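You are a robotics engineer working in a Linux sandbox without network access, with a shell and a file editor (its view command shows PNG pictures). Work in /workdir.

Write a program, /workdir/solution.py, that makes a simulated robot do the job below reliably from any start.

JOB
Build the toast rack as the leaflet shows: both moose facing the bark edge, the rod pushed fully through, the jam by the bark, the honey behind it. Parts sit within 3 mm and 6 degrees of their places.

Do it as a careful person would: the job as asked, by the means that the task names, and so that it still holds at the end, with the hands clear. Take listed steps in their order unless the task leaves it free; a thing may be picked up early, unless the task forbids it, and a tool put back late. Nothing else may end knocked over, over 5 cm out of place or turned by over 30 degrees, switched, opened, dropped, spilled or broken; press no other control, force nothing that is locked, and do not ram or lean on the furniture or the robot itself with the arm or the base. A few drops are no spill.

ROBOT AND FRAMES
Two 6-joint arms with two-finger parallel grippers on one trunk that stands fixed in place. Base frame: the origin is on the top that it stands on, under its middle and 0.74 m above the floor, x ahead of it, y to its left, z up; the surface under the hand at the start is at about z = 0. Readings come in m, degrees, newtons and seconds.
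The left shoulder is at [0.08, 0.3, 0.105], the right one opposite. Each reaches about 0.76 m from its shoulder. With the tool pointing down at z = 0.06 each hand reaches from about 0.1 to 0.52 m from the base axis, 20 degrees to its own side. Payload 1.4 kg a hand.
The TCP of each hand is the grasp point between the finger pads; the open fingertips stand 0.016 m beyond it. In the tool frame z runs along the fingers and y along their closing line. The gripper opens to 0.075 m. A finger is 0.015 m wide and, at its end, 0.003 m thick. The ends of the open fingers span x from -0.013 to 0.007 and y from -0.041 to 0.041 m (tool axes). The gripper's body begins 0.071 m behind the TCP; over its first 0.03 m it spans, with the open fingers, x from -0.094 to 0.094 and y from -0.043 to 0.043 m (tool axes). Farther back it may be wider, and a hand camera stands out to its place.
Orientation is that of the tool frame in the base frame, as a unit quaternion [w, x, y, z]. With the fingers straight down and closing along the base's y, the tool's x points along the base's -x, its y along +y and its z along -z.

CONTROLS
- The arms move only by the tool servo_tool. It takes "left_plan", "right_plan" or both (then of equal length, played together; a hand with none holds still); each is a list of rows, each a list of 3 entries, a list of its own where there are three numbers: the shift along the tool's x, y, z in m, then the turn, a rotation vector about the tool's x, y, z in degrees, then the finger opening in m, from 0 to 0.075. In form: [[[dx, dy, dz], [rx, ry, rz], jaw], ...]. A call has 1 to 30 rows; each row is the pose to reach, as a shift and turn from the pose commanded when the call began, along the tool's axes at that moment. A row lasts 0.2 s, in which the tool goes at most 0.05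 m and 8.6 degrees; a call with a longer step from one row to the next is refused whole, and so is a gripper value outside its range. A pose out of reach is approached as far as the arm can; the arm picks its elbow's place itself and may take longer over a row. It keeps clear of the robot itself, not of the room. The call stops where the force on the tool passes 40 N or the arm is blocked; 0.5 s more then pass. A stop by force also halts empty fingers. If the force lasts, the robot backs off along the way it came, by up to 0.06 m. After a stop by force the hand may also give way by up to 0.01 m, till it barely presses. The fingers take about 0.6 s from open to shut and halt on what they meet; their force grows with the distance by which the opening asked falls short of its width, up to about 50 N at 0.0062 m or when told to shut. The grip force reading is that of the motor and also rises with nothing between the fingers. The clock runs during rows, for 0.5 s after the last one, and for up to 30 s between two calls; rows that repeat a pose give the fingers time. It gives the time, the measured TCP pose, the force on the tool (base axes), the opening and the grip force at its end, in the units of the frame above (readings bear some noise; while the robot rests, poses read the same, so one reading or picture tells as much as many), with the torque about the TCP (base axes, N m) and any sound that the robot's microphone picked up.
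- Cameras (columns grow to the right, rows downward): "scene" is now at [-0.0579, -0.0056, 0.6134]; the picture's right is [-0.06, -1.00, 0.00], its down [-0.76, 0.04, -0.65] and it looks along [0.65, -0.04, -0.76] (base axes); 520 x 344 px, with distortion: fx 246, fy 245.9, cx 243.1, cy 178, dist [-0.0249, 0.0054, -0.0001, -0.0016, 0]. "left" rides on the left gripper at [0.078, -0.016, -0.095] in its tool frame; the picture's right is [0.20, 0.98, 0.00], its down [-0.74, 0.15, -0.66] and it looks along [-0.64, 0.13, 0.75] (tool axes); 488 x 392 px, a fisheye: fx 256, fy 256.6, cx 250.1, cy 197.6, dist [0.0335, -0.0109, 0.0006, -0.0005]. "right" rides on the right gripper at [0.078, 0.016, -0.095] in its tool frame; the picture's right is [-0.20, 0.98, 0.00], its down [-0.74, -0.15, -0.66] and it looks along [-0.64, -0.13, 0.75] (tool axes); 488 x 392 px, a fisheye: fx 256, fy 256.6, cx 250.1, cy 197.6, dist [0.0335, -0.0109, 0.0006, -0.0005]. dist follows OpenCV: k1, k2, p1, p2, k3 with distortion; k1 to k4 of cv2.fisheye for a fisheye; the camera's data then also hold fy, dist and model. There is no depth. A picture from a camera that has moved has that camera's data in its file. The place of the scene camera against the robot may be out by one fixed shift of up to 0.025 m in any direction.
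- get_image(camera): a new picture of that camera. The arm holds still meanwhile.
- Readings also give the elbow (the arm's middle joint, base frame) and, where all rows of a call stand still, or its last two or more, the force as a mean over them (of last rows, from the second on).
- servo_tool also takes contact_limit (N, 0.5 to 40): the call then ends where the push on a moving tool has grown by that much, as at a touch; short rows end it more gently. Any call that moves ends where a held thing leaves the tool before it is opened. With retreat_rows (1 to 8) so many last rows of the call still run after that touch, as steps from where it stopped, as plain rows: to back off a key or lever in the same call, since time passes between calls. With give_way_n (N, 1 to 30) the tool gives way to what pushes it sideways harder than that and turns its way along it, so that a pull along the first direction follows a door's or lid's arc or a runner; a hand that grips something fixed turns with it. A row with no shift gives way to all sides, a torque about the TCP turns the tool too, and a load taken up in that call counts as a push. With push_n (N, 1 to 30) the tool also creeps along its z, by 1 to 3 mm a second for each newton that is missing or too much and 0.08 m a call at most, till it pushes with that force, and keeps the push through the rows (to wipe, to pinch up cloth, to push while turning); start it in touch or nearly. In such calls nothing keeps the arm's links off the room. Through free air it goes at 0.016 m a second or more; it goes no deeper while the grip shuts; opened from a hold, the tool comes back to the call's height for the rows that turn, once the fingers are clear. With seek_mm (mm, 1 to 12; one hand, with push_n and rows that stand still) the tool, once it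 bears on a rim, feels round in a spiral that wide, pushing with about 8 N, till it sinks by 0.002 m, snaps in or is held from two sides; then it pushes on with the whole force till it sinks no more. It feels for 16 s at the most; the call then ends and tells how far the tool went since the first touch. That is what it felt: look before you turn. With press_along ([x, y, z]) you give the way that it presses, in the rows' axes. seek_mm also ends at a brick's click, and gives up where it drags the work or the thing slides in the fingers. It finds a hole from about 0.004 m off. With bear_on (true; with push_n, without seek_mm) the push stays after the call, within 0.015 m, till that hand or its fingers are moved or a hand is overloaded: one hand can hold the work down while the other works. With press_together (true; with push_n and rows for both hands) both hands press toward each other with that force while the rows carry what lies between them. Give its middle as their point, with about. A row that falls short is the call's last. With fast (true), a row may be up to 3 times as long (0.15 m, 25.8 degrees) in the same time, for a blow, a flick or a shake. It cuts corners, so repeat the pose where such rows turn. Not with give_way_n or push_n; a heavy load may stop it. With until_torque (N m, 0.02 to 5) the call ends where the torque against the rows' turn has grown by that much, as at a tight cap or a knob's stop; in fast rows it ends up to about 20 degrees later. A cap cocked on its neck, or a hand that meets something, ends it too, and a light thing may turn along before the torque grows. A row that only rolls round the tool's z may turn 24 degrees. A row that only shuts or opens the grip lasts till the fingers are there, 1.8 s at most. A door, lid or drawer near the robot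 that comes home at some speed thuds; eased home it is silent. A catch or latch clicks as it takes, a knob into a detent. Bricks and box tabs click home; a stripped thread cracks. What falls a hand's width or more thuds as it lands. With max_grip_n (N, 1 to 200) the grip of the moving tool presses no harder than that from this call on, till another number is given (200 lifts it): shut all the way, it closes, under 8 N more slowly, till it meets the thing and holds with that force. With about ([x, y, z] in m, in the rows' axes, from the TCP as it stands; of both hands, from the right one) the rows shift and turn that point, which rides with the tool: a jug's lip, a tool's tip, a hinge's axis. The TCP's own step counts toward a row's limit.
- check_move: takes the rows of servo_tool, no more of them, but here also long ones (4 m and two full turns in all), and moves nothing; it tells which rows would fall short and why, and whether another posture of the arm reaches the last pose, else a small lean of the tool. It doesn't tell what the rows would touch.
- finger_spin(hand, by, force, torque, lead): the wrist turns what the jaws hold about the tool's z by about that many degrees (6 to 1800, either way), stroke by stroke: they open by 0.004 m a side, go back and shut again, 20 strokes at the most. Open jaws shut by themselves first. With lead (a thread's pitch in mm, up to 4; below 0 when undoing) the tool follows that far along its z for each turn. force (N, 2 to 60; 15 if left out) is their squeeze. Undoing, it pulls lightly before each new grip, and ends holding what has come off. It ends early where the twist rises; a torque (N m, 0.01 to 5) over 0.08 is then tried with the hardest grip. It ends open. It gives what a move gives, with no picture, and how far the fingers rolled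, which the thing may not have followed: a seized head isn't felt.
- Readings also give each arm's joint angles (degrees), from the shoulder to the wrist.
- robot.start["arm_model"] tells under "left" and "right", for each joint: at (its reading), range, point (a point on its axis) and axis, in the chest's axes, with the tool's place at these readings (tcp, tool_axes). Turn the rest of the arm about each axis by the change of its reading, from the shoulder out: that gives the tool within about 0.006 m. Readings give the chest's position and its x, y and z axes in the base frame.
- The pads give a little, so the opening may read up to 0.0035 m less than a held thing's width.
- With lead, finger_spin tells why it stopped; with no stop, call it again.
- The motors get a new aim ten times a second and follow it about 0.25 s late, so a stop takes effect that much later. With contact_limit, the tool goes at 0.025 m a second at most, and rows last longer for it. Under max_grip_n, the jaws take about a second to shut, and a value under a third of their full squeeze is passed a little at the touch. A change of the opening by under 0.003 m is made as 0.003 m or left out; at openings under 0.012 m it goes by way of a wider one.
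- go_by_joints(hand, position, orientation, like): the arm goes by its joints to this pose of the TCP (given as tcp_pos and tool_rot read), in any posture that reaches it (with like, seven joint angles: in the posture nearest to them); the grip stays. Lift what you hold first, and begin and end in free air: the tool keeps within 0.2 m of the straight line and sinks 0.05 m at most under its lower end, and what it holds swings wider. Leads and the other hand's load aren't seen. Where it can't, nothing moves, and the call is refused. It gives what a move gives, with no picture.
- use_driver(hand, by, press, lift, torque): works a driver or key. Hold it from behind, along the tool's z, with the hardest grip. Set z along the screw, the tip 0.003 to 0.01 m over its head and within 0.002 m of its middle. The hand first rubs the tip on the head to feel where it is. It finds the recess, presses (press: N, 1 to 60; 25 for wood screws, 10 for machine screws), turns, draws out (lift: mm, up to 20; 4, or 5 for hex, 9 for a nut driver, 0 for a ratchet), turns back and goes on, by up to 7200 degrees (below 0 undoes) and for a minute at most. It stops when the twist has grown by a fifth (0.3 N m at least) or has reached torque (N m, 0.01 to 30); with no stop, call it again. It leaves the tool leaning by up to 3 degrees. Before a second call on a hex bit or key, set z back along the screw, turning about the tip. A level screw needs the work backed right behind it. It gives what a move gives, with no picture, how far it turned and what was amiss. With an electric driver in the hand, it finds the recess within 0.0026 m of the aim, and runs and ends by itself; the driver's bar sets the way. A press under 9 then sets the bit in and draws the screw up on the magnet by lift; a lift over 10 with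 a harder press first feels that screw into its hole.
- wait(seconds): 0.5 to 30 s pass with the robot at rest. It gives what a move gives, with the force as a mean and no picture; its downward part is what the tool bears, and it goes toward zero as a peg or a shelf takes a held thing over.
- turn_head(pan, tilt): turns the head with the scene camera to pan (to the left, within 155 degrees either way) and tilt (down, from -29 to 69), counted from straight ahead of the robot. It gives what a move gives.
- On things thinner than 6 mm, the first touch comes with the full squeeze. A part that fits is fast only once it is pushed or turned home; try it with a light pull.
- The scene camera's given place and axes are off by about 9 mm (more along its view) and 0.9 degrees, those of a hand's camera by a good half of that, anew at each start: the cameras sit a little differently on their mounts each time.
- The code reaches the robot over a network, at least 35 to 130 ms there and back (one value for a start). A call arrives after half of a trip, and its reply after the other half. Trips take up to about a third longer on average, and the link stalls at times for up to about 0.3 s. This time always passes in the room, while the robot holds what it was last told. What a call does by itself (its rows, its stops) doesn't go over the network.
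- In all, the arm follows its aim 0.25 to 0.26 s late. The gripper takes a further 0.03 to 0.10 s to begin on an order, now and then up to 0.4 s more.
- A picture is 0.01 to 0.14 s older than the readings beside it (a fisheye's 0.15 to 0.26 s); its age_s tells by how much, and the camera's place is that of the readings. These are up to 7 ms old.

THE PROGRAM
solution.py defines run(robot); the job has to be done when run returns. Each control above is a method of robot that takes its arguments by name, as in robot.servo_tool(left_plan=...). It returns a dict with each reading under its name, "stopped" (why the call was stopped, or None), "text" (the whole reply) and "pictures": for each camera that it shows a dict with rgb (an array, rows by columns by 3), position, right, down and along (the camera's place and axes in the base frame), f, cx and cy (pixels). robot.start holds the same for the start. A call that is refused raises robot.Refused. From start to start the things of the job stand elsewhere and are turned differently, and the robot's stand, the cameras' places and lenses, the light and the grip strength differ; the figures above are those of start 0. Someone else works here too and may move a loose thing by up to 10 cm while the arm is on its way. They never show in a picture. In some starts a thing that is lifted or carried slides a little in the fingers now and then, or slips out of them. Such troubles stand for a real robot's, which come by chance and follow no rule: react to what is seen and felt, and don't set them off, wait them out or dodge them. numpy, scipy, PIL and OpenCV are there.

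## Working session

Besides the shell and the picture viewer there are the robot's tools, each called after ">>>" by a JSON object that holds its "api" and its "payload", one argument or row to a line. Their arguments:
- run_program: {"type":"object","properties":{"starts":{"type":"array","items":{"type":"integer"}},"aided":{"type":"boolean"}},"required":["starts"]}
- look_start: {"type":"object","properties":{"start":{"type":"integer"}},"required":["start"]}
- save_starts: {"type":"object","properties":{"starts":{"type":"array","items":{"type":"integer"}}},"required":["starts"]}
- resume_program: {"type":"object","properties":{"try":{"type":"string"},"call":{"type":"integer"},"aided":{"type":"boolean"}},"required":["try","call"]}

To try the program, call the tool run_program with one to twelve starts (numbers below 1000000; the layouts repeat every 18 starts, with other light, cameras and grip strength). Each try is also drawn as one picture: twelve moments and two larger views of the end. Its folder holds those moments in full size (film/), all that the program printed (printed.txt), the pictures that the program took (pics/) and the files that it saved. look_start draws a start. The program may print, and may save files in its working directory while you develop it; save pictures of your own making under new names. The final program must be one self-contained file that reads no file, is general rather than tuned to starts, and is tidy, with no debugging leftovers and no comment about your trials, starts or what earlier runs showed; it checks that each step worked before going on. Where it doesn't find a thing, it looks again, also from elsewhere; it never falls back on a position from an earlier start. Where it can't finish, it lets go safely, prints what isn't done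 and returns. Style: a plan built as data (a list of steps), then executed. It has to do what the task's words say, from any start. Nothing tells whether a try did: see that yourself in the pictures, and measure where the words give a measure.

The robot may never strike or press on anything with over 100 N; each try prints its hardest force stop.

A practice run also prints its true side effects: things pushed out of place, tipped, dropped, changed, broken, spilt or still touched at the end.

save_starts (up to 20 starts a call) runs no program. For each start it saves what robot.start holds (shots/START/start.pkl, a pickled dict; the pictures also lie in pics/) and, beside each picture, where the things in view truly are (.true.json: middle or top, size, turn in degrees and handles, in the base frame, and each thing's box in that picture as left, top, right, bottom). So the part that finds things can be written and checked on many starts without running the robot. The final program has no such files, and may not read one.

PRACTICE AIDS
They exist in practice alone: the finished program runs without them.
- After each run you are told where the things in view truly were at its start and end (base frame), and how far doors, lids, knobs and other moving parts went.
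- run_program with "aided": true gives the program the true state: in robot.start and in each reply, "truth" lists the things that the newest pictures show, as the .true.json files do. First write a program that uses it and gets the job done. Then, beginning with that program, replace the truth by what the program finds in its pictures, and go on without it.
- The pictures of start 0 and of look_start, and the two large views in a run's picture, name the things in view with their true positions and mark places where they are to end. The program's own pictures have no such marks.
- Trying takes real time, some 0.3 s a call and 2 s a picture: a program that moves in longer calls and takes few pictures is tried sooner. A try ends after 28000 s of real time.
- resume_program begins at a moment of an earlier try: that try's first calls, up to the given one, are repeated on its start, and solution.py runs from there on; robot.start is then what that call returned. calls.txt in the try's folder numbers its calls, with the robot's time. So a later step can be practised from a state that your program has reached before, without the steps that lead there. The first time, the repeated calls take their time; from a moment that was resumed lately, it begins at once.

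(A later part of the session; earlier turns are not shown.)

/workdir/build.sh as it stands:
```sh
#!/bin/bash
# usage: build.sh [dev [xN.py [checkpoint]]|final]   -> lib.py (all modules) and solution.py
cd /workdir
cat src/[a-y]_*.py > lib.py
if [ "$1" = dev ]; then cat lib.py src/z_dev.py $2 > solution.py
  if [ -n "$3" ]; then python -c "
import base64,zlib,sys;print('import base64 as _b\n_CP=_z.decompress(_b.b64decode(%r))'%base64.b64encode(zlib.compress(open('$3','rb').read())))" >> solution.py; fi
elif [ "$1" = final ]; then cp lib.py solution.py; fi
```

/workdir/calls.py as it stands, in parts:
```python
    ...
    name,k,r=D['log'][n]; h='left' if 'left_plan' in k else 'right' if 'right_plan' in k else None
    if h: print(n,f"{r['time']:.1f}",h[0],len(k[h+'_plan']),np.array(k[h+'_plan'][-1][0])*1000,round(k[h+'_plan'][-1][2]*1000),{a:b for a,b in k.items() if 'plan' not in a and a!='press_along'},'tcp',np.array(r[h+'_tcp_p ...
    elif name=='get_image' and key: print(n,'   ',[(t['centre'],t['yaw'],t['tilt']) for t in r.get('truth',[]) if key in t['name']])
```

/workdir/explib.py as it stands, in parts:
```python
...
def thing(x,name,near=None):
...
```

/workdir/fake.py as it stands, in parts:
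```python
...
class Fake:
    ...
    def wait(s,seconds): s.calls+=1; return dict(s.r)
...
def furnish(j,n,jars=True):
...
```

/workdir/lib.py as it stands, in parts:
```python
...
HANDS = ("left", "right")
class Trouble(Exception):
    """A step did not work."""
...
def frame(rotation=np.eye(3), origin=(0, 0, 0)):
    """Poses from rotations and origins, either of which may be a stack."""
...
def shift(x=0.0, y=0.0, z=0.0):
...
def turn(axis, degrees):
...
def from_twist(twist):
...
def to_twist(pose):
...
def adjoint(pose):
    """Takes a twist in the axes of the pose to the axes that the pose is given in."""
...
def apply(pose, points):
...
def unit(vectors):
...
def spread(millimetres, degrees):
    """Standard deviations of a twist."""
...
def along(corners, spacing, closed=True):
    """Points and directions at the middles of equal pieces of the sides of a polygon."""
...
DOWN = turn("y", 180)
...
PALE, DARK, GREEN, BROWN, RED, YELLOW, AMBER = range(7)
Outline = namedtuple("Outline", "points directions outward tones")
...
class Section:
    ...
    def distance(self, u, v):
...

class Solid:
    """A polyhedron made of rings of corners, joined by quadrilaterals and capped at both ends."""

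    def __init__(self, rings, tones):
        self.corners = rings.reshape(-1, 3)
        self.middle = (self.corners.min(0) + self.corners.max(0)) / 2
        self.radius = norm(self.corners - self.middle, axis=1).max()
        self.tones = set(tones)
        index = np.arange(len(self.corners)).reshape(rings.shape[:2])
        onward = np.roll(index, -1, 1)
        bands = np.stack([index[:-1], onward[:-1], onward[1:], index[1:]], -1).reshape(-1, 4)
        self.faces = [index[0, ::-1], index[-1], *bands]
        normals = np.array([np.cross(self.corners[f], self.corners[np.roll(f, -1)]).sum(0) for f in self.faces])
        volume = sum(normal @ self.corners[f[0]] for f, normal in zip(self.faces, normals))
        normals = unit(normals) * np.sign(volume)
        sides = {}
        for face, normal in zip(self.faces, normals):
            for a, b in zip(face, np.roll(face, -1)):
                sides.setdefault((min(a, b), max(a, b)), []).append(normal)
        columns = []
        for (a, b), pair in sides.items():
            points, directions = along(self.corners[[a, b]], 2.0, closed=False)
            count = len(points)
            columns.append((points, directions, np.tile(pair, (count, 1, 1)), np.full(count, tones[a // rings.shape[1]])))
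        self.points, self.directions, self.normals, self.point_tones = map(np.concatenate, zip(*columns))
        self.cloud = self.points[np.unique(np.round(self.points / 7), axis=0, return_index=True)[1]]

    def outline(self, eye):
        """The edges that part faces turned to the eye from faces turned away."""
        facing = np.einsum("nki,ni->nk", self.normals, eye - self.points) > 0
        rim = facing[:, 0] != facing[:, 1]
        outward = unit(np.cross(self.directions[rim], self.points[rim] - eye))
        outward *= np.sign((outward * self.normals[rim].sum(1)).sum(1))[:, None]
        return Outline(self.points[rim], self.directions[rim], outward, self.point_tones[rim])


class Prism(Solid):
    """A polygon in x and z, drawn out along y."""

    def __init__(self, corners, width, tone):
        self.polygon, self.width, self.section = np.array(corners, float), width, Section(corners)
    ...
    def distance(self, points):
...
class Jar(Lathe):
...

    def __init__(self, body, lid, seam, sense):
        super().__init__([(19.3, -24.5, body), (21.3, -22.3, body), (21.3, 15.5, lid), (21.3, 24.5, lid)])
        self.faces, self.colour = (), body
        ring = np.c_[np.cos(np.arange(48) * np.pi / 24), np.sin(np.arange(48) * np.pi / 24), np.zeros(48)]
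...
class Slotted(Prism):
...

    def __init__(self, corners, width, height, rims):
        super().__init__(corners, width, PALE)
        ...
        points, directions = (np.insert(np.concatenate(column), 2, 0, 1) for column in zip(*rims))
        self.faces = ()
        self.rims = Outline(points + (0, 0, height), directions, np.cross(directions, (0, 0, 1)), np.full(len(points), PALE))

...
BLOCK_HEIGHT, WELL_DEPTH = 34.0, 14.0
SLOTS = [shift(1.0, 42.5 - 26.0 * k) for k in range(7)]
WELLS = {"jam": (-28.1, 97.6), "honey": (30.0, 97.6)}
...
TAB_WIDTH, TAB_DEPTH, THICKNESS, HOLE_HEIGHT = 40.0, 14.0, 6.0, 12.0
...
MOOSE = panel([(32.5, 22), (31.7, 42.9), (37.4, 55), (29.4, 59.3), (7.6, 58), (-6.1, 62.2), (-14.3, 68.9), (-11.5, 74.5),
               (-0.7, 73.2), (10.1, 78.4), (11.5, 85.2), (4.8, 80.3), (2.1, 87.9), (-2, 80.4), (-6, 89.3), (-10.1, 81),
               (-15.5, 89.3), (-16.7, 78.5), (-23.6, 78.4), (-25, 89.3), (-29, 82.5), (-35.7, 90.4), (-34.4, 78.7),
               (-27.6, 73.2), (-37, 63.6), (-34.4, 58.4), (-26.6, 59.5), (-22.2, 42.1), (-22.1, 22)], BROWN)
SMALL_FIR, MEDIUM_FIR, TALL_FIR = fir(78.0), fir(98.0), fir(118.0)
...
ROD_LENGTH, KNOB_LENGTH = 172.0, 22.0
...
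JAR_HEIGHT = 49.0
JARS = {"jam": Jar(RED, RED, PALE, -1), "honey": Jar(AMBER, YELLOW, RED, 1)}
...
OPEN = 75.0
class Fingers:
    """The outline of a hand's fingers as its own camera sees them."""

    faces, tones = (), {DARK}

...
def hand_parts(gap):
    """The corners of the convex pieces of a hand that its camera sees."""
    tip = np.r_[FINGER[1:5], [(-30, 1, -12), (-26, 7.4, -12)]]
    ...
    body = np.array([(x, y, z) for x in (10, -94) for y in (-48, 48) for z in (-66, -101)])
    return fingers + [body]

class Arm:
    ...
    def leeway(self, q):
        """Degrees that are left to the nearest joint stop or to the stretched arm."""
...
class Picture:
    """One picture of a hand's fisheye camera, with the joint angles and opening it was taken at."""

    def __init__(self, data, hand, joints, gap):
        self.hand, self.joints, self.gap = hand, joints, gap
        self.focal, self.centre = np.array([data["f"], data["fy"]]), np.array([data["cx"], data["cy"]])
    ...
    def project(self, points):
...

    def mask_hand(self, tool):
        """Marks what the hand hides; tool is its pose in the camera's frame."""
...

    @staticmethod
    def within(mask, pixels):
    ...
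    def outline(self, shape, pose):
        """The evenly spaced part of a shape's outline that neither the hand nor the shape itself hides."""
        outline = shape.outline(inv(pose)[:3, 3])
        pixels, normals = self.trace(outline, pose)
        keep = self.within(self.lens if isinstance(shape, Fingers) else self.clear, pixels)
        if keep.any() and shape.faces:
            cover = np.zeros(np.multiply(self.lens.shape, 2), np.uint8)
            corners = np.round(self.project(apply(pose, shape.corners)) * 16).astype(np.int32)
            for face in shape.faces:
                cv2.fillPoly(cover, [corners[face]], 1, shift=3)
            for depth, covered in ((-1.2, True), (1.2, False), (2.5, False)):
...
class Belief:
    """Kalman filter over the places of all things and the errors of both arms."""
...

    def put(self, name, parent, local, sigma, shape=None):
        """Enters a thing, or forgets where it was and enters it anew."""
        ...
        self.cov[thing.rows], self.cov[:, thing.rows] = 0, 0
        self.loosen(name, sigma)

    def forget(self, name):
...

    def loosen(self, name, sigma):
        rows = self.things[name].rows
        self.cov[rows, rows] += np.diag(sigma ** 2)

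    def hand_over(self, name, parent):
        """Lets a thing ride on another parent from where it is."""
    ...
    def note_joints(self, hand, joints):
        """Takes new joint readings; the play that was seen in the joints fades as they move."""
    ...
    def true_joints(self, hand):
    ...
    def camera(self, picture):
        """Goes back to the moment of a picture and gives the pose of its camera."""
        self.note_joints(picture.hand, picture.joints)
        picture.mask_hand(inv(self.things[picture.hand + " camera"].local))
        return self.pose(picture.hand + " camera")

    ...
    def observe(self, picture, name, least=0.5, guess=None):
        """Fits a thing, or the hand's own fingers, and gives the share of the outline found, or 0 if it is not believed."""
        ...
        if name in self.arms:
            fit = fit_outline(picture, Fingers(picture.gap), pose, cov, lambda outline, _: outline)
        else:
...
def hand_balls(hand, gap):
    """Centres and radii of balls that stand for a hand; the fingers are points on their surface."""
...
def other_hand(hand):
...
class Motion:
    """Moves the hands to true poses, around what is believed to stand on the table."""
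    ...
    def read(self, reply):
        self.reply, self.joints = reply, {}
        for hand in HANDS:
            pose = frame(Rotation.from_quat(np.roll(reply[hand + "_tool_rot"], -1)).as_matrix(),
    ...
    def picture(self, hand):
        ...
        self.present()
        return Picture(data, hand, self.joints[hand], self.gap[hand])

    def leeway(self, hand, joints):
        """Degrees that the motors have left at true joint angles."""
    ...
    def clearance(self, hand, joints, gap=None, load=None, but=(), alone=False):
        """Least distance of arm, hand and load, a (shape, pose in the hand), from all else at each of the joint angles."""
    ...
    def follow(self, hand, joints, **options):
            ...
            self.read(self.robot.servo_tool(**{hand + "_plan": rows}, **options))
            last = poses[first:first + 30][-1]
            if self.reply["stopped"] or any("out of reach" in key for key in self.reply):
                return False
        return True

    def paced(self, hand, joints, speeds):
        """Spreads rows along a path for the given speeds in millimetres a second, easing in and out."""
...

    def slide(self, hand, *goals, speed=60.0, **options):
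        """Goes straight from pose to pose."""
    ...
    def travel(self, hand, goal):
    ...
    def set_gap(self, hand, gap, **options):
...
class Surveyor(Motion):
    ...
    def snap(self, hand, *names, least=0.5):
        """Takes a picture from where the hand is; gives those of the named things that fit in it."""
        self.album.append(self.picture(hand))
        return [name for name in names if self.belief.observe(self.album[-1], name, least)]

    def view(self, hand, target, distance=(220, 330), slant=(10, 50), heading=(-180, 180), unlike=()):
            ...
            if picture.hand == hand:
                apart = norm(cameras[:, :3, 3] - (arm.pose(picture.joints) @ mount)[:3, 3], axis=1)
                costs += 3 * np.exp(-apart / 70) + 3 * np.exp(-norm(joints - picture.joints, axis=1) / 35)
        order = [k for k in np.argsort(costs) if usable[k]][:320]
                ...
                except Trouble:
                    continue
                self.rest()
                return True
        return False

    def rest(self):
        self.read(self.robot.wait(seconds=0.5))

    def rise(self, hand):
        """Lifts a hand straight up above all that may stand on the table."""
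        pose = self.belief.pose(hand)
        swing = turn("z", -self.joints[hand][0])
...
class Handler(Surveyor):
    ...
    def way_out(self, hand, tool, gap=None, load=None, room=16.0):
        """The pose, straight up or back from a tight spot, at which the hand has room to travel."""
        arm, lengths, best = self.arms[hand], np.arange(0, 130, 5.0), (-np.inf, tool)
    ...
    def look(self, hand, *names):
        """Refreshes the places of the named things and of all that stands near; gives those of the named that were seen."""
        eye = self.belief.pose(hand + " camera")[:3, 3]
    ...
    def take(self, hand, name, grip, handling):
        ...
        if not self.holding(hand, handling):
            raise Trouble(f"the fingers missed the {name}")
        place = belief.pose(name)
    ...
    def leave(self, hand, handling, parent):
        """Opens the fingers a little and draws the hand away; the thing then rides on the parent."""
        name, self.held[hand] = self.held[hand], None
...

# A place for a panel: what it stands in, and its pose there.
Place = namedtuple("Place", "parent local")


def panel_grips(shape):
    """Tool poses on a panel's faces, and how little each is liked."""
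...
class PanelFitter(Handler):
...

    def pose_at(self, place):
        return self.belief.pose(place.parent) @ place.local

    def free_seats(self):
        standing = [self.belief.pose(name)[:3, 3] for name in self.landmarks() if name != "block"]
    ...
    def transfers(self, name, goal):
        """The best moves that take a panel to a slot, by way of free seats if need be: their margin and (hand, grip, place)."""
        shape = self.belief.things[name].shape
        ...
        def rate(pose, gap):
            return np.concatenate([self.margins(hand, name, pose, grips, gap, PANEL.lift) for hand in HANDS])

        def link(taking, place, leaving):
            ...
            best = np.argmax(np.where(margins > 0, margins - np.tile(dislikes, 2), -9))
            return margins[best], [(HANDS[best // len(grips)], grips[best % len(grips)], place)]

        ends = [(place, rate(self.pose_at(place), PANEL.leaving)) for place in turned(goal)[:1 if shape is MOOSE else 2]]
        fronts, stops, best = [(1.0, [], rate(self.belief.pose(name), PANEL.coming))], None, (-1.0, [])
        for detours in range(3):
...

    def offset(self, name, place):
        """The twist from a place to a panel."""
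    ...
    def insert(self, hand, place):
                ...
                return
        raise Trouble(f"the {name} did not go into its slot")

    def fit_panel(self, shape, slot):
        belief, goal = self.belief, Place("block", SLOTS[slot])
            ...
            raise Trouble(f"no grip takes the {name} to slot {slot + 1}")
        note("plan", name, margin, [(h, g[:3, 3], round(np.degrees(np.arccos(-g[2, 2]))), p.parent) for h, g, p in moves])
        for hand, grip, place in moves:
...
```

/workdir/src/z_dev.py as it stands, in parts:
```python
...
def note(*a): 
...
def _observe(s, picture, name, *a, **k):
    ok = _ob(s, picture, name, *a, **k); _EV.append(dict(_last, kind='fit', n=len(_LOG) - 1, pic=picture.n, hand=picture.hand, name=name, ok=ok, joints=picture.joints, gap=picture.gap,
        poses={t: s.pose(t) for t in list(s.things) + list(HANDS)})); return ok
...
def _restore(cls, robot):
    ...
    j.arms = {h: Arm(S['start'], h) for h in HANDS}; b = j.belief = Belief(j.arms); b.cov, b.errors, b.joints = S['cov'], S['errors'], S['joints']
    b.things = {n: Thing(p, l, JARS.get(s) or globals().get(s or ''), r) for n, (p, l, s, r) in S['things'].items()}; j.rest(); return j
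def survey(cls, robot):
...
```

View /workdir/v/a.png

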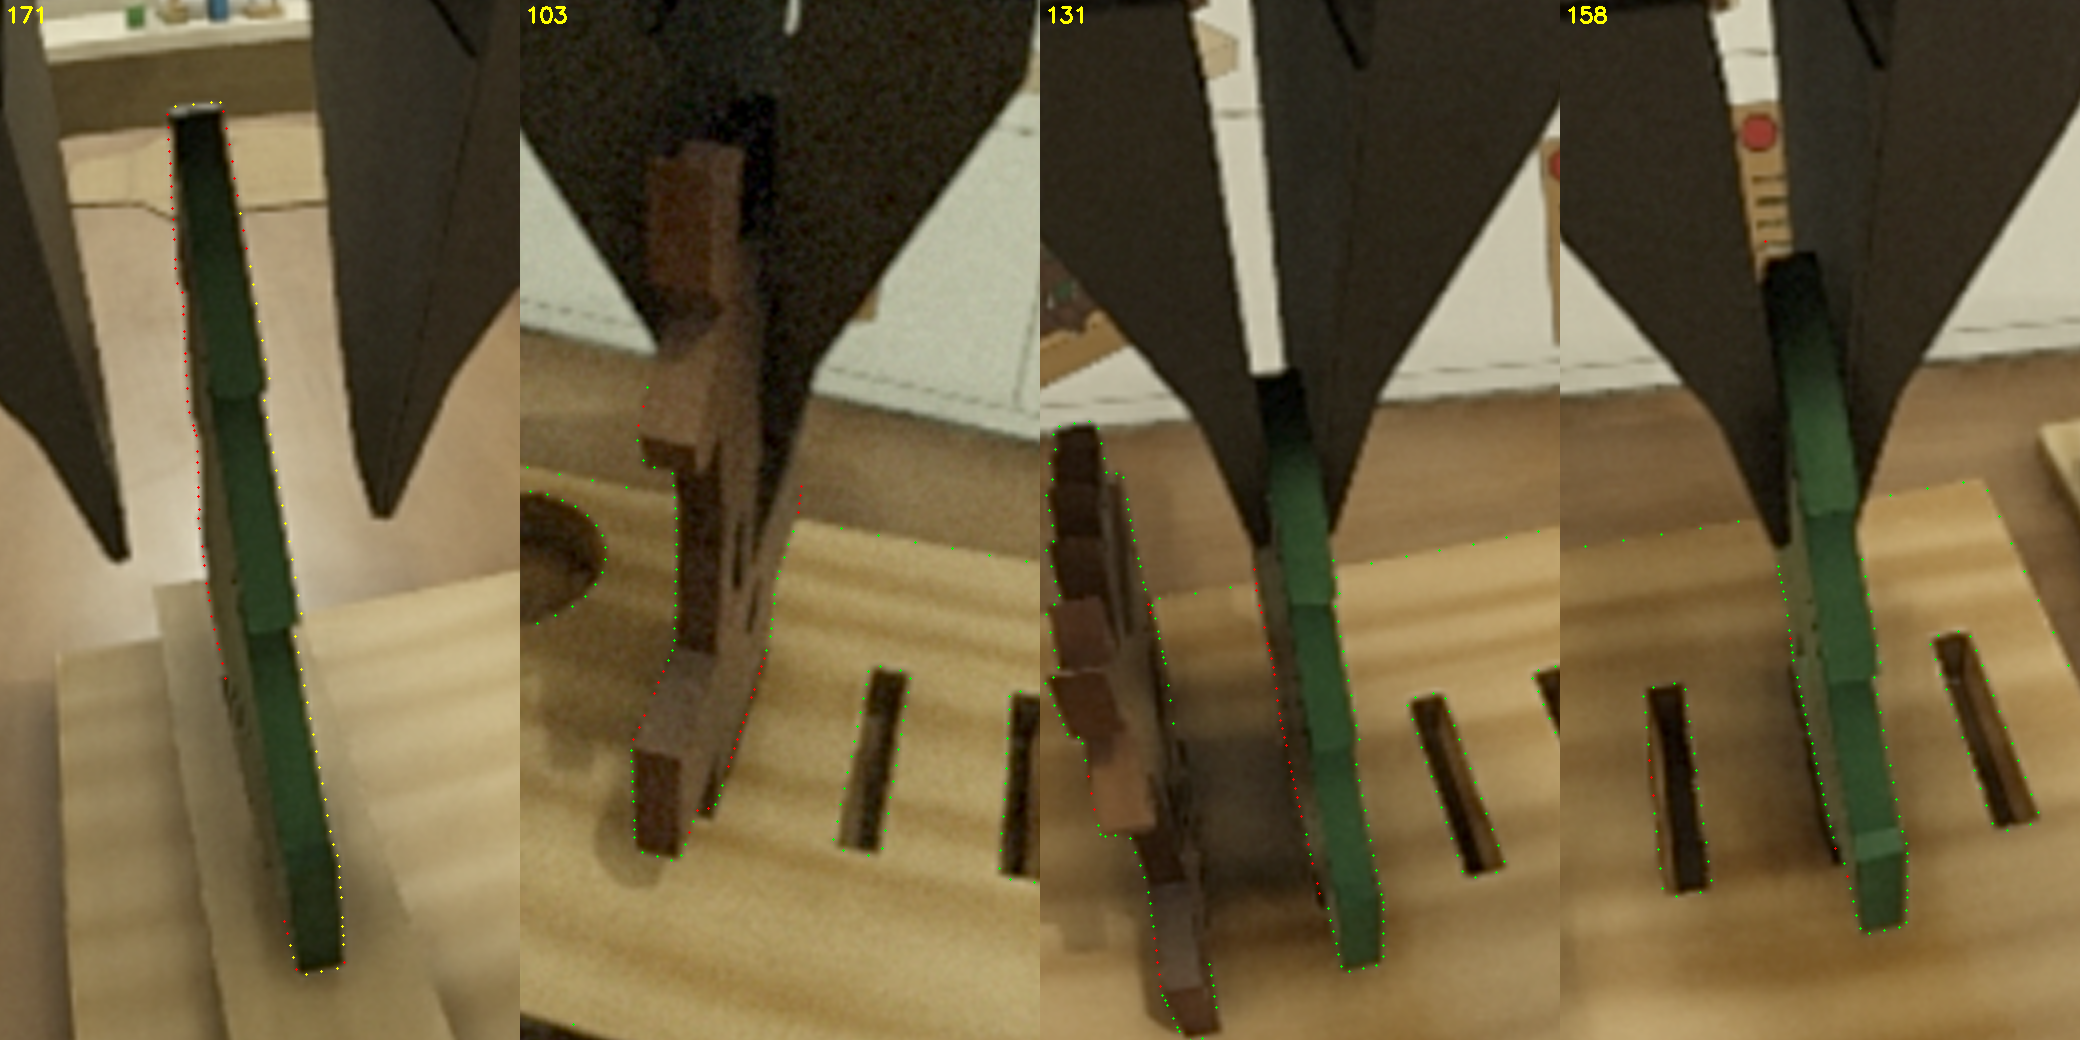

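```bash
cd /workdir; python - <<'EOF'
p='src/a_kit.py'; s=open(p).read()
a=s.index("class Solid:"); b=s.index("class Prism(Solid):")
s=s[:a]+'''class Solid:
    """A polyhedron made of rings of corners, joined by quadrilaterals and capped at both ends."""

    convex = False

    def __init__(self, rings, tones):
        self.corners = rings.reshape(-1, 3)
        self.middle = (self.corners.min(0) + self.corners.max(0)) / 2
        self.radius = norm(self.corners - self.middle, axis=1).max()
        self.tones = set(tones)
        index = np.arange(len(self.corners)).reshape(rings.shape[:2])
        onward = np.roll(index, -1, 1)
        bands = np.stack([index[:-1], onward[:-1], onward[1:], index[1:]], -1).reshape(-1, 4)
        self.faces = [index[0, ::-1], index[-1], *bands]
        self.centres = np.array([self.corners[face].mean(0) for face in self.faces])
        normals = np.array([np.cross(self.corners[f], self.corners[np.roll(f, -1)]).sum(0) for f in self.faces])
        self.normals = unit(normals) * np.sign((normals * self.centres).sum())
        sides = {}
        for number, face in enumerate(self.faces):
            for a, b in zip(face, np.roll(face, -1)):
                sides.setdefault((min(a, b), max(a, b)), []).append(number)
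        columns = []
        for (a, b), pair in sides.items():
            points, directions = along(self.corners[[a, b]], 2.0, closed=False)
            count = len(points)
            columns.append((points, directions, np.tile(pair, (count, 1)), np.full(count, tones[a // rings.shape[1]])))
        self.points, self.directions, self.sides, self.point_tones = map(np.concatenate, zip(*columns))
        self.cloud = self.points[np.unique(np.round(self.points / 7), axis=0, return_index=True)[1]]

    def front(self, eye):
        """Which faces are turned to the eye; a cap that is seen at a graze only mirrors the room, and does not count."""
        return (self.normals * unit(eye - self.centres)).sum(1) > 0.17 * (np.arange(len(self.faces)) < 2)

    def outline(self, eye):
        """The edges that part faces turned to the eye from the others."""
        rim = np.not_equal(*self.front(eye)[self.sides].T)
        outward = unit(np.cross(self.directions[rim], self.points[rim] - eye))
        outward *= np.sign((outward * self.normals[self.sides[rim]].sum(1)).sum(1))[:, None]
        return Outline(self.points[rim], self.directions[rim], outward, self.point_tones[rim])


'''+s[b:]
s=s.replace('''    def __init__(self, body, lid, seam, sense):''','''    convex = True

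    def __init__(self, body, lid, seam, sense):''').replace("self.faces, self.colour = (), body","self.colour = body")
s=s.replace('''    def __init__(self, corners, width, height, rims):''','''    convex = True

    def __init__(self, corners, width, height, rims):''').replace("        self.faces = ()\n","")
open(p,'w').write(s)

p='src/b_arm.py'; s=open(p).read()
s=s.replace("faces, tones = (), {DARK}","convex = True")
s=s.replace('''    """The corners of the convex pieces of a hand that its camera sees."""''','''    """The corners of the convex pieces of a hand: fingers and body, and last its wrist and camera."""''')
s=s.replace('''    return fingers + [body]''','''    wrist = np.array([(x, y, z) for x in (-10, -80) for y in (-40, 40) for z in (-100, -260)])
    camera = np.array([(x, y, z) for x in (70, 122) for y in (-42, 42) for z in (-92, -140)])
    return fingers + [body, wrist, camera]''')
open(p,'w').write(s)

p='src/c_see.py'; s=open(p).read()
s=s.replace('''"""One picture of a hand's fisheye camera, with the joint angles and opening it was taken at."""''','''"""One picture of a hand's fisheye camera, with the joint angles and openings of both hands at its time."""''')
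s=s.replace('''    def __init__(self, data, hand, joints, gap):
        self.hand, self.joints, self.gap = hand, joints, gap''','''    def __init__(self, data, hand, joints, gaps):
        self.hand, self.joints, self.gaps = hand, dict(joints), dict(gaps)''')
a=s.index("    def mask_hand("); b=s.index("    @staticmethod")
s=s[:a]+'''    def mask_hands(self, tools):
        """Marks what the hands hide; tools holds their poses in the camera's frame."""
        hidden = np.zeros_like(self.lens)
        for hand, tool in tools.items():
            for corners in hand_parts(self.gaps[hand])[:-2 if hand == self.hand else None]:
                points = apply(tool, corners)
                if points[:, 2].max() > 5:
                    flat = (points[:, :2] / np.maximum(points[:, 2:], 5)).astype(np.float32)
                    rim = along(points[cv2.convexHull(flat, returnPoints=False)[:, 0]], 3.0)[0]
                    cv2.fillPoly(hidden, [np.round(self.project(rim)).astype(np.int32)], 1)
        self.clear = self.lens * (1 - cv2.dilate(hidden, np.ones((7, 7), np.uint8)))

'''+s[b:]
s=s.replace('''        outline = shape.outline(inv(pose)[:3, 3])
        pixels''','''        eye = inv(pose)[:3, 3]
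        outline = shape.outline(eye)
        pixels''')
s=s.replace("if keep.any() and shape.faces:","if keep.any() and not shape.convex:")
s=s.replace('''            for face in shape.faces:
                cv2.fillPoly(cover, [corners[face]], 1, shift=3)''','''            for number in np.flatnonzero(shape.front(eye)):
                cv2.fillPoly(cover, [corners[shape.faces[number]]], 1, shift=3)''')
open(p,'w').write(s)

p='src/d_belief.py'; s=open(p).read()
s=s.replace('''        self.note_joints(picture.hand, picture.joints)
        picture.mask_hand(inv(self.things[picture.hand + " camera"].local))
        return self.pose(picture.hand + " camera")''','''        for hand, joints in picture.joints.items():
            self.note_joints(hand, joints)
        camera = self.pose(picture.hand + " camera")
        picture.mask_hands({hand: inv(camera) @ self.pose(hand) for hand in self.arms})
        return camera''')
s=s.replace("Fingers(picture.gap)","Fingers(picture.gaps[name])")
s=s.replace('''    def put(self, name, parent, local, sigma, shape=None):''','''    def put(self, name, parent, local, sigma, shape=None, about=np.eye(4)):''')
s=s.replace("        self.loosen(name, sigma)\n","        self.loosen(name, sigma, about)\n")
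s=s.replace('''    def loosen(self, name, sigma):
        rows = self.things[name].rows
        self.cov[rows, rows] += np.diag(sigma ** 2)''','''    def loosen(self, name, sigma, about=np.eye(4)):
        """Adds doubt about a thing, given in the axes of a pose in its frame."""
        rows, root = self.things[name].rows, adjoint(about) * sigma
        self.cov[rows, rows] += root @ root.T''')
open(p,'w').write(s)

p='src/f_move.py'; s=open(p).read()
s=s.replace("return Picture(data, hand, self.joints[hand], self.gap[hand])","return Picture(data, hand, self.joints, self.gap)")
s=s.replace('''            last = poses[first:first + 30][-1]
''','''            last = poses[first:first + 30][-1]
            if self.held[hand] and self.gap[hand] < 2.5:
                name, self.held[hand] = self.held[hand], None
                self.belief.forget(name)
                raise Trouble(f"the {name} slipped out of the {hand} hand")
''')
s=s.replace("    def slide(self, hand, *goals, speed=60.0, **options):","    def slide(self, hand, *goals, speed=60.0, **options):")
open(p,'w').write(s)

p='src/g_look.py'; s=open(p).read()
s=s.replace("arm.pose(picture.joints) @ mount","arm.pose(picture.joints[hand]) @ mount").replace("joints - picture.joints,","joints - picture.joints[hand],")
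s=s.replace('''        self.album.append(self.picture(hand))
''','''        self.rest()
        self.album.append(self.picture(hand))
''').replace('''                    continue
                self.rest()
''','''                    continue
''').replace('''            self.rest()
            fits +=''','''            fits +=''')
s=s.replace('''    def rest(self):
        self.read(self.robot.wait(seconds=0.5))
''','''    def rest(self):
        """Lets the arms settle after a move."""
        if self.moved:
            self.read(self.robot.wait(seconds=0.5))
            self.moved = False
''')
open(p,'w').write(s)
p='src/f_move.py'; s=open(p).read()
s=s.replace("        self.reply, self.joints = reply, {}\n","        self.reply, self.joints, self.moved = reply, {}, True\n")
open(p,'w').write(s)
p='src/z_dev.py'; s=open(p).read()
s=s.replace("joints=picture.joints, gap=picture.gap,","joints=picture.joints, gap=picture.gaps,").replace("j.rest(); return j","j.moved = True; j.rest(); return j")
open(p,'w').write(s)
EOF
cat > src/h_hold.py <<'EOF'


# ---------------------------------------------------------------- taking and leaving

UP = np.array([0.0, 0.0, 1.0])

# Where a thing is to stand: what carries it, and its pose there.
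Place = namedtuple("Place", "parent local")

# A hand's pose in a thing's frame, and the thing's width between the fingers.
Grip = namedtuple("Grip", "hand pose width")

LIFT = 22.0


def coming_gap(width):
    return min(width + 26, OPEN - 4)


def leaving_gap(width):
    return width + 7


class Handler(Surveyor):
    """Takes things up, sets them into their places and lets them go."""

    def pose_at(self, place):
        return self.belief.pose(place.parent) @ place.local

    def offset(self, name, place):
        """The twist from a place to a thing."""
        return to_twist(inv(self.pose_at(place)) @ self.belief.pose(name))

    def margins(self, hand, name, poses, grips, gap, lift=LIFT):
        """How well each grip suits a thing at its pose: 1 is roomy, and below 0 it cannot be done."""
        arm, shape, tools = self.arms[hand], self.belief.things[name].shape, poses @ grips
        joints, balls = arm.joints(tools), hand_balls(hand, gap)
        margins = (np.minimum(self.leeway(hand, joints), self.leeway(hand, arm.joints(shift(z=lift) @ tools))) - 2.5) / 10
        usable = np.flatnonzero(margins > 0)
        for some in (usable[k:k + 300] for k in range(0, len(usable), 300)):
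            own = shape.distance(apply(np.broadcast_to(grips, tools.shape)[some], balls[:, :3])) - balls[:, 3]
            room = np.minimum(self.clearance(hand, joints[some], gap, but=[name], alone=True), own[:, balls[:, 3] > 0].min(1))
            margins[some] = np.minimum(margins[some], np.where(own.min(1) > 1, (room - 1.5) / 6, -1))
        return np.minimum(margins, 1)

    def way_out(self, hand, tool, gap=None, room=16.0):
        """The pose, straight up or back from a tight spot, at which the hand has room to travel."""
        arm, lengths, best = self.arms[hand], np.arange(0, 130, 5.0), (-np.inf, tool)
        for way in (UP, unit(UP - tool[:3, 2]), -tool[:3, 2], unit(-tool[:3, 2] * (1, 1, 0.3))):
            tools = frame(origin=way * lengths[:, None]) @ tool
            joints = arm.joints(tools)
            count = np.cumprod(self.leeway(hand, joints) > 1.5).sum()
            if count:
                rooms = self.clearance(hand, joints[:count], gap)
                free = np.cumprod(rooms >= min(rooms[0], 8) - 0.7) > 0
                merits = np.where(free, np.minimum(rooms, room) - lengths[:count] / 60 + way[2], -np.inf)
                best = max(best, (merits.max(), tools[merits.argmax()]), key=lambda entry: entry[0])
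        return best[1]

    def look(self, hand, *names):
        """Refreshes the places of the named things and of all that stands near; gives those of the named that were seen."""
        eye = self.belief.pose(hand + " camera")[:3, 3]
        near = [name for name in self.landmarks() if name not in names and norm(self.belief.pose(name)[:3, 3] - eye) < 300]
        seen = self.snap(hand, *names, least=0.5)
        for name in near:
            self.belief.observe(self.album[-1], name, 0.75)
        return seen

    def take(self, name, grip):
        """Grips a thing and lifts it out of its place."""
        belief, hand = self.belief, grip.hand
        miss = lambda: to_twist(inv(belief.pose(name) @ grip.pose) @ belief.pose(hand))
        self.make_way(hand)
        self.asked[hand] = coming_gap(grip.width)
        self.travel(hand, self.way_out(hand, belief.pose(name) @ grip.pose, leaving_gap(grip.width)))
        note("before", self.look(hand, name))
        for _ in range(3):
            self.slide(hand, belief.pose(name) @ grip.pose, speed=50)
            seen = self.look(hand, name)
            note("at", seen, miss() * (1, 1, 1, 57.3, 57.3, 57.3))
            if norm(miss() / spread((3, 1.5, 3), 1.5), np.inf) < 1:
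                break
        self.set_gap(hand, 0.0)
        if not grip.width - 4 < self.gap[hand] < grip.width + 2:
            raise Trouble(f"the fingers missed the {name}")
        pose, tool = belief.pose(name), grip.pose @ from_twist(miss() * (1, 0, 1, 0, 1, 0))
        belief.put(name, hand, inv(tool), spread((0.7, 0.25, 0.7), (0.3, 0.7, 0.3)), about=tool)
        self.held[hand] = name
        way = pose[:3, 2] if pose[2, 2] > 0.9 else UP
        self.slide(hand, frame(origin=way * LIFT) @ belief.pose(hand), speed=25)

    def leave(self, hand, parent):
        """Opens the fingers a little and draws the hand away; the thing then rides on the parent."""
        name, self.held[hand] = self.held[hand], None
        self.belief.hand_over(name, parent)
        self.set_gap(hand, leaving_gap(self.gap[hand] + 0.8))
        self.slide(hand, self.way_out(hand, self.belief.pose(hand)), speed=50)

    def carrying(self, hand, pose):
        """The tool's pose when what it holds is at a pose."""
        return pose @ inv(self.belief.things[self.held[hand]].local)

    def second_opinion(self, hand, **limits):
        """Looks at what a hand holds with the other hand's camera."""
        name, other = self.held[hand], other_hand(hand)
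        target = apply(self.belief.pose(name), [self.belief.things[name].shape.middle])[0]
        return self.view(other, target, **limits) and self.look(other, name)

    def insert(self, hand, place, tolerance):
        """Lines up what is held over a slot or well and lowers it until it bears."""
        belief, name = self.belief, self.held[hand]
        foot = shift(z=belief.things[name].shape.corners[:, 2].min())
        tool = lambda height: self.carrying(hand, self.pose_at(place) @ shift(z=height))
        self.travel(hand, self.way_out(hand, tool(LIFT)))
        belief.loosen(name, spread((1.0, 0.1, 1.0), (0.1, 1.5, 0.1)), inv(belief.things[name].local))
        note("way in", self.look(hand, place.parent, name))
        for attempt in range(4):
            for _ in range(4):
                self.slide(hand, tool(TAB_DEPTH + 4), speed=40)
                seen = self.look(hand, place.parent, name)
                miss = to_twist(inv(self.pose_at(place) @ shift(z=TAB_DEPTH + 4) @ foot) @ belief.pose(name) @ foot)
                note("hover", len(seen), miss * (1, 1, 1, 57.3, 57.3, 57.3))
                if norm(miss / tolerance, np.inf) < 1:
                    break
            done = self.slide(hand, tool(TAB_DEPTH - 1), tool(-2), speed=12, contact_limit=8)
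            note("down", done, self.offset(name, place) * (1, 1, 1, 57.3, 57.3, 57.3), self.reply[hand + "_ft_force"])
            if self.offset(name, place)[2] < 5:
                self.leave(hand, place.parent)
                belief.put(name, place.parent, place.local, spread((0.5, 0.5, 1), (1.5, 0.5, 0.7)))
                note("placed", name, self.look(hand, name), self.offset(name, place) * (1, 1, 1, 57.3, 57.3, 57.3))
                return
        raise Trouble(f"the {name} did not go in")
EOF
python - <<'EOF'
p='/workdir/src/i_panel.py'; s=open(p).read()
s=s.replace('''# A place for a panel: what it stands in, and its pose there.
Place = namedtuple("Place", "parent local")


''','')
s=s.replace('''    def pose_at(self, place):
        return self.belief.pose(place.parent) @ place.local

''','')
s=s.replace("grips, gap, PANEL.lift)","grips, gap)").replace("PANEL.leaving","leaving_gap(THICKNESS)").replace("PANEL.coming","coming_gap(THICKNESS)")
s=s.replace("[(HANDS[best // len(grips)], grips[best % len(grips)], place)]","[(Grip(HANDS[best // len(grips)], grips[best % len(grips)], THICKNESS), place)]").replace("their margin and (hand, grip, place)","their margin and (grip, place)")
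a=s.index("    def offset("); b=s.index("    def fit_panel(")
s=s[:a]+s[b:]
a=s.index('        note("plan"')
s=s[:a]+'''        note("plan", name, margin, [(g.hand, g.pose[:3, 3], round(np.degrees(np.arccos(-g.pose[2, 2]))), p.parent) for g, p in moves])
        for grip, place in moves:
            self.take(name, grip)
            self.insert(grip.hand, place, spread((0.6, 0.5, 2.5), (1.2, 1.0, 0.7)))
'''
open(p,'w').write(s)
EOF
cat > src/j_rod.py <<'EOF'


# ---------------------------------------------------------------- rod and jars

ROD_HOME = Place("block", SLOTS[-1] @ shift(0, -THICKNESS / 2, HOLE_HEIGHT) @ turn("x", -90))


def rod_at(depth):
    """The place of the rod with its point so far past the face of the last moose."""
    return Place("block", ROD_HOME.local @ shift(z=depth - ROD_LENGTH))


class Builder(PanelFitter):
    """Adds the round things, which may be gripped and set down at any turn about their axis."""

    def round_grip(self, name, grips, dislikes, width, places):
        """The best grip on a round thing, and the turn about its axis at which that grip suits all the places."""
        turns = turn("z", np.arange(0, 360, 10.0))
        around = (turns[:, None] @ grips).reshape(-1, 4, 4)
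        best = 0.0, None, None
        for hand in HANDS:
            def rate(pose, gap, lift):
                tools = pose @ around
                level = np.abs(tools[:, 2, 1]) / 2 + (1 + tools[:, 2, 2]) / 5
                return (self.margins(hand, name, pose, around, gap, lift) * (1 - level / 2)).reshape(len(turns), -1)
            taking = rate(self.belief.pose(name), coming_gap(width), LIFT)
            if taking.max() <= 0:
                continue
            leaving = np.min([rate(self.pose_at(place), leaving_gap(width), LIFT) for place in places], 0)
            merits = np.minimum(taking.max(0), leaving.max(0)) * (1 - dislikes)
            k = merits.argmax()
            first, last = turns[taking[:, k].argmax()], turns[leaving[:, k].argmax()]
            best = max(best, (merits[k], Grip(hand, first @ grips[k], width), last @ inv(first)), key=lambda entry: entry[0])
        if not best[1]:
            raise Trouble(f"no grip takes the {name} to its place")
        note("round", name, best[0], best[1].hand, to_twist(self.belief.pose(name) @ best[1].pose @ DOWN) * (1, 1, 1, 57.3, 57.3, 57.3),
             to_twist(self.pose_at(places[0]) @ best[2] @ best[1].pose @ DOWN) * (1, 1, 1, 57.3, 57.3, 57.3))
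        return best[1:]

    def rod_depth(self):
        return self.offset("rod", rod_at(0))[2]

    def thread_rod(self):
        """Takes the rod by its knob and feeds it through the holes until the panels carry it."""
        belief = self.belief
        side, lean = np.array([(side, lean) for side in (0, 180) for lean in range(0, 45, 5)]).T
        grips = shift(z=-11) @ turn("y", 90 - lean) @ turn("z", side) @ shift(z=-6)
        grip, roll = self.round_grip("rod", grips, np.abs(lean - 15) / 200, 18.0, [rod_at(-15), rod_at(115)])
        hand, other = grip.hand, other_hand(grip.hand)
        place = lambda depth: Place("block", rod_at(depth).local @ roll)
        tool = lambda depth: self.carrying(hand, self.pose_at(place(depth)))
        self.take("rod", grip)
        self.travel(hand, self.way_out(hand, tool(-25)))
        belief.loosen("rod", spread((2.0, 0.1, 2.0), (0.1, 3, 0.1)), inv(belief.things["rod"].local))
        self.look(hand, "block", "rod")
        self.slide(hand, tool(-20), speed=40)
        note("own", self.look(hand, "block", "rod"))
        target, yaw = self.pose_at(rod_at(-40))[:3, 3] + self.pose_at(ROD_HOME)[:3, 2] * ROD_LENGTH, yaw_of(belief.pose("block"))
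        for slant in ((5, 35), (55, 80)):
            note("helper", self.view(other, target, (180, 330), slant, (yaw - 55, yaw + 30)) and self.look(other, "block", "rod"))
        for depth, tries in ((-6, 4), (20, 2), (50, 2), (82, 2), (115, 1)):
            for _ in range(tries):
                done = self.slide(hand, tool(depth), speed=20, contact_limit=10)
                if depth > 0:
                    belief.loosen("block", spread((0.3, 0.5, 0), (0, 0, 0.2)))
                seen = self.look(other, "block", "rod"), self.look(hand, "block", "rod")
                tip = to_twist(inv(self.pose_at(place(depth)) @ shift(z=ROD_LENGTH)) @ belief.pose("rod") @ shift(z=ROD_LENGTH))
                note("rod", depth, done, seen, tip * (1, 1, 1, 57.3, 57.3, 57.3), self.reply[hand + "_ft_force"])
                if norm(tip / spread((1.2, 1.2, 4), (0.8, 0.8, 10)), np.inf) < 1:
                    break
            if self.rod_depth() < depth - 6:
                raise Trouble("the rod caught on a panel")
        depth = self.rod_depth()
        self.leave(hand, "block")
        belief.put("rod", "block", rod_at(depth).local, spread((0.7, 0.7, 2), (0.7, 0.7, 0.1)))
        note("left", self.look(other, "block", "rod"), self.offset("rod", ROD_HOME) * (1, 1, 1, 57.3, 57.3, 57.3))

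    def push_rod(self):
        """Pushes the knob home with shut fingers."""
        belief, tips = self.belief, hand_balls("left", 0)
        side, lean = np.array([(side, lean) for side in (0, 90, 180, 270) for lean in range(5, 55, 5)]).T
        pushes = turn("y", 90 - lean) @ turn("z", side) @ shift(z=-12)
        points = apply(pushes, tips[tips[:, 3] == 0, :3])
        lead = np.where(norm(points[..., :2], axis=-1) < 9, points[..., 2], -99).max(1)
        pushes = shift(z=-KNOB_LENGTH - lead - 8) @ pushes
        grip, roll = self.round_grip("rod", pushes, np.abs(lean - 30) / 200, -7.0, [rod_at(ROD_LENGTH + 8)])
        hand, other = grip.hand, other_hand(grip.hand)
        tool = lambda depth: self.pose_at(rod_at(depth)) @ roll @ grip.pose
        self.make_way(hand)
        self.asked[hand] = 0.0
        self.travel(hand, self.way_out(hand, tool(self.rod_depth()), 0.0))
        self.look(hand, "block", "rod")
        self.slide(hand, tool(self.rod_depth()), speed=40)
        self.look(hand, "block", "rod")
        self.slide(hand, tool(self.rod_depth() + 4), tool(ROD_LENGTH + 8 + 1.5), speed=20, contact_limit=10)
        self.look(hand, "block")
        self.slide(hand, tool(ROD_LENGTH - 8), speed=40)
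        self.slide(hand, self.way_out(hand, belief.pose(hand)), speed=50)
        belief.put("rod", "block", ROD_HOME.local, spread((0.7, 0.7, 3), (0.5, 0.5, 0.1)))
        target, yaw = self.pose_at(ROD_HOME)[:3, 3], yaw_of(belief.pose("block"))
        self.asked[hand] = OPEN
        self.view(hand, target, (150, 260), (20, 70), (yaw, yaw + 45))
        note("pushed", self.look(hand, "block", "rod"), self.offset("rod", ROD_HOME) * (1, 1, 1, 57.3, 57.3, 57.3))

    def fit_jar_in_well(self, name):
        well = Place("block", shift(*WELLS[name], JAR_HEIGHT / 2 - WELL_DEPTH))
        height, tilt = np.array([(height, tilt) for height in (20, 12, 4) for tilt in range(-60, 61, 15)]).T
        grips = shift(z=height) @ turn("y", tilt) @ DOWN
        grip, roll = self.round_grip(name, grips, np.abs(tilt) / 200 + height / 100, 42.6, [well])
        self.take(name, grip)
        self.insert(grip.hand, Place("block", well.local @ roll), spread((1.0, 1.0, 2.5), (2.5, 2.5, 20)))
EOF
cat > x2.py <<'EOF'
def experiment(robot):
    j=survey(Builder,robot); b=j.belief
    for shape,slot in [(MOOSE,0),(SMALL_FIR,1),(SMALL_FIR,5),(MEDIUM_FIR,2),(MEDIUM_FIR,4),(TALL_FIR,3),(MOOSE,6)]:
        if not any(t.parent=='block' and t.shape is shape and norm(t.local[:3,3]-SLOTS[slot][:3,3])<9 for t in b.things.values()):
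            j.fit_panel(shape,slot); _dump(j,f'slot{slot}')
    if b.things['rod'].parent!='block': j.thread_rod(); _dump(j,'thread')
    if j.rod_depth()<165: j.push_rod(); _dump(j,'push')
    for n in JARS:
        if b.things[n].parent!='block': j.fit_jar_in_well(n); _dump(j,n)
EOF
./build.sh; cat > t6.py <<'EOF'
from fake import *
import lib
def nt(*a):
    if a[0] in ('round','plan'): print('  ',*[np.round(x,2) if isinstance(x,float) else x for x in a])
lib.note=nt
Belief.observe=lambda s,*a,**k:1.0
for n in map(int,sys.argv[1:]):
    r=Fake(n); j=Builder(r); furnish(j,n); b=j.belief; print(n); t=time.process_time()
    for h in HANDS: j.rise(h)
    j.floor=0; j.fence=j.belief.pose('moose board')[0,3]+150
    ot=j.take
    def take(name,g): r.width=lambda h:(g.width-.8)/1000; ot(name,g)
    j.take=take
    try:
        for shape,slot in [(MOOSE,0),(SMALL_FIR,1),(SMALL_FIR,5),(MEDIUM_FIR,2),(MEDIUM_FIR,4),(TALL_FIR,3),(MOOSE,6)]: j.fit_panel(shape,slot)
        j.thread_rod(); r.width=lambda h:0; j.push_rod()
        for name in JARS:
            if name in b.things: j.fit_jar_in_well(name)
    except Trouble as e:
        import traceback; print('   TROUBLE',e,[f.name+':'+str(f.lineno) for f in traceback.extract_tb(e.__traceback__)])
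    print('   rows',r.rows,'calls',r.calls,'pics',r.pics,'cpu',round(time.process_time()-t,1))
EOF
python t6.py 0 1 13
```

```text
0
   plan first moose 1.0 [('left', array([ 0.,  0., 49.]), 20, 'block')]
   plan second small fir 0.66 [('right', array([ 0.,  0., 70.]), 15, 'block')]
   plan first small fir 1.0 [('right', array([ 0.,  0., 46.]), 15, 'block')]
   plan second medium fir 0.99 [('right', array([ 0.,  0., 64.]), 25, 'block')]
   plan first medium fir 1.0 [('right', array([ 0.,  0., 64.]), 25, 'block')]
   plan tall fir 1.0 [('right', array([ 0.,  0., 76.]), 70, 'block')]
   plan second moose 1.0 [('left', array([-18.,   0.,  56.]), 35, 'block')]
   round rod 0.95 right [ 250.3 -370.9   33.     3.8    4.   -85.9] [ 368.5 -315.7   52.     3.7    4.   -84.9]
   TROUBLE the right hand found no clear way ['<module>:16', 'thread_rod:1418', 'take:12', 'take:1247', 'travel:981']
   rows 639 calls 104 pics 35 cpu 11.2
1
   plan second moose 1.0 [('left', array([ 0.,  0., 49.]), 5, 'block')]
   plan second small fir 0.57 [('left', array([ 0.,  0., 70.]), 30, 'block')]
   plan first small fir 1.0 [('left', array([ 0.,  0., 46.]), 25, 'block')]
   plan second medium fir 1.0 [('left', array([ 0.,  0., 88.]), 45, 'block')]
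   plan first medium fir 1.0 [('left', array([ 0.,  0., 64.]), 25, 'block')]
   plan tall fir 1.0 [('left', array([ 0.,  0., 82.]), 25, 'block')]
   plan first moose 0.3 [('left', array([ 0.,  0., 49.]), 5, 'moose board'), ('left', array([-18.,   0.,  56.]), 25, 'block')]
   round rod 0.42 right [ 156.5 -201.6   33.     0.    -0.    84. ] [ 232.5 -143.6   49.   -48.8  -43.2   74.7]
   round rod 0.99 right [249.3 -49.4  56.4  21.7 -24.5  81. ] [257.2  15.1  56.4  21.7 -24.5  81. ]
   round jam 0.8 left [222. 419.  55.   0.  -0. 150.] [259.  268.3  64.5   0.   -0.   33. ]
   round honey 0.8 left [428.6 418.1  48.2   1.3 -16.    8.9] [316.7 261.2  64.5  -0.   -0.   -7. ]
   rows 1073 calls 183 pics 71 cpu 10.0
13
   plan first moose 1.0 [('left', array([ 0.,  0., 49.]), 20, 'block')]
   plan second small fir 0.66 [('right', array([ 0.,  0., 70.]), 15, 'block')]
   plan first small fir 1.0 [('right', array([ 0.,  0., 46.]), 15, 'block')]
   plan second medium fir 1.0 [('right', array([ 0.,  0., 64.]), 25, 'block')]
   plan first medium fir 1.0 [('right', array([ 0.,  0., 64.]), 25, 'block')]
   plan tall fir 1.0 [('right', array([ 0.,  0., 76.]), 65, 'block')]
   plan second moose 0.3 [('left', array([ 0.,  0., 49.]), 15, 'moose board'), ('right', array([-18.,   0.,  56.]), 60, 'block')]
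   round rod 0.91 right [ 240.3 -366.9   33.     3.8    4.   -85.9] [ 470.1 -272.2   51.9   11.7   -1.1  -63.4]
   TROUBLE the right hand found no clear way ['<module>:16', 'thread_rod:1418', 'take:12', 'take:1247', 'travel:981']
   rows 728 calls 118 pics 40 cpu 13.1
```

```bash
cd /workdir; cat > t7.py <<'EOF'
from fake import *
import lib
lib.note=lambda *a:None
Belief.observe=lambda s,*a,**k:1.0
ro=Motion.route
def route(s,h,g):
    r=ro(s,h,g)
    if r is None:
        e=np.array([s.belief.true_joints(h),g]); print('FAIL',h,e,s.clearance(h,e),s.leeway(h,e),s.arms[h].pose(e)[:,:3,3],s.gap[h],s.asked[h],s.held)
    return r
Motion.route=route
exec(open('t6.py').read().split("Belief.observe=lambda s,*a,**k:1.0")[1])
EOF
python t7.py 0; python - <<'EOF'
import pickle
s=pickle.load(open('/workdir/shots/0/start.pkl','rb')); print(s['arm_model']['right']['range'])
EOF
```

```text
0
FAIL right [[ 18.  -16.9  93.8  78.1  90.   -0. ]
 [ 33.6  -3.2 130.2  56.   94.  -52.3]] [30.  -2.5] [ 9.9 32. ] [[ 278.9 -371.3  235. ]
 [ 250.3 -370.9   33. ]] 13.0 44.0 {'left': None, 'right': None}
   TROUBLE the right hand found no clear way ['<module>:11', 'thread_rod:1418', 'take:7', 'take:1247', 'travel:981']
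   rows 639 calls 104 pics 35 cpu 11.3
[[-148.0, 173.0], [-88.0, 118.0], [0.0, 0.0], [2.0, 175.0], [-88.0, 88.0], [2.0, 178.0], [-118.0, 118.0]]
```

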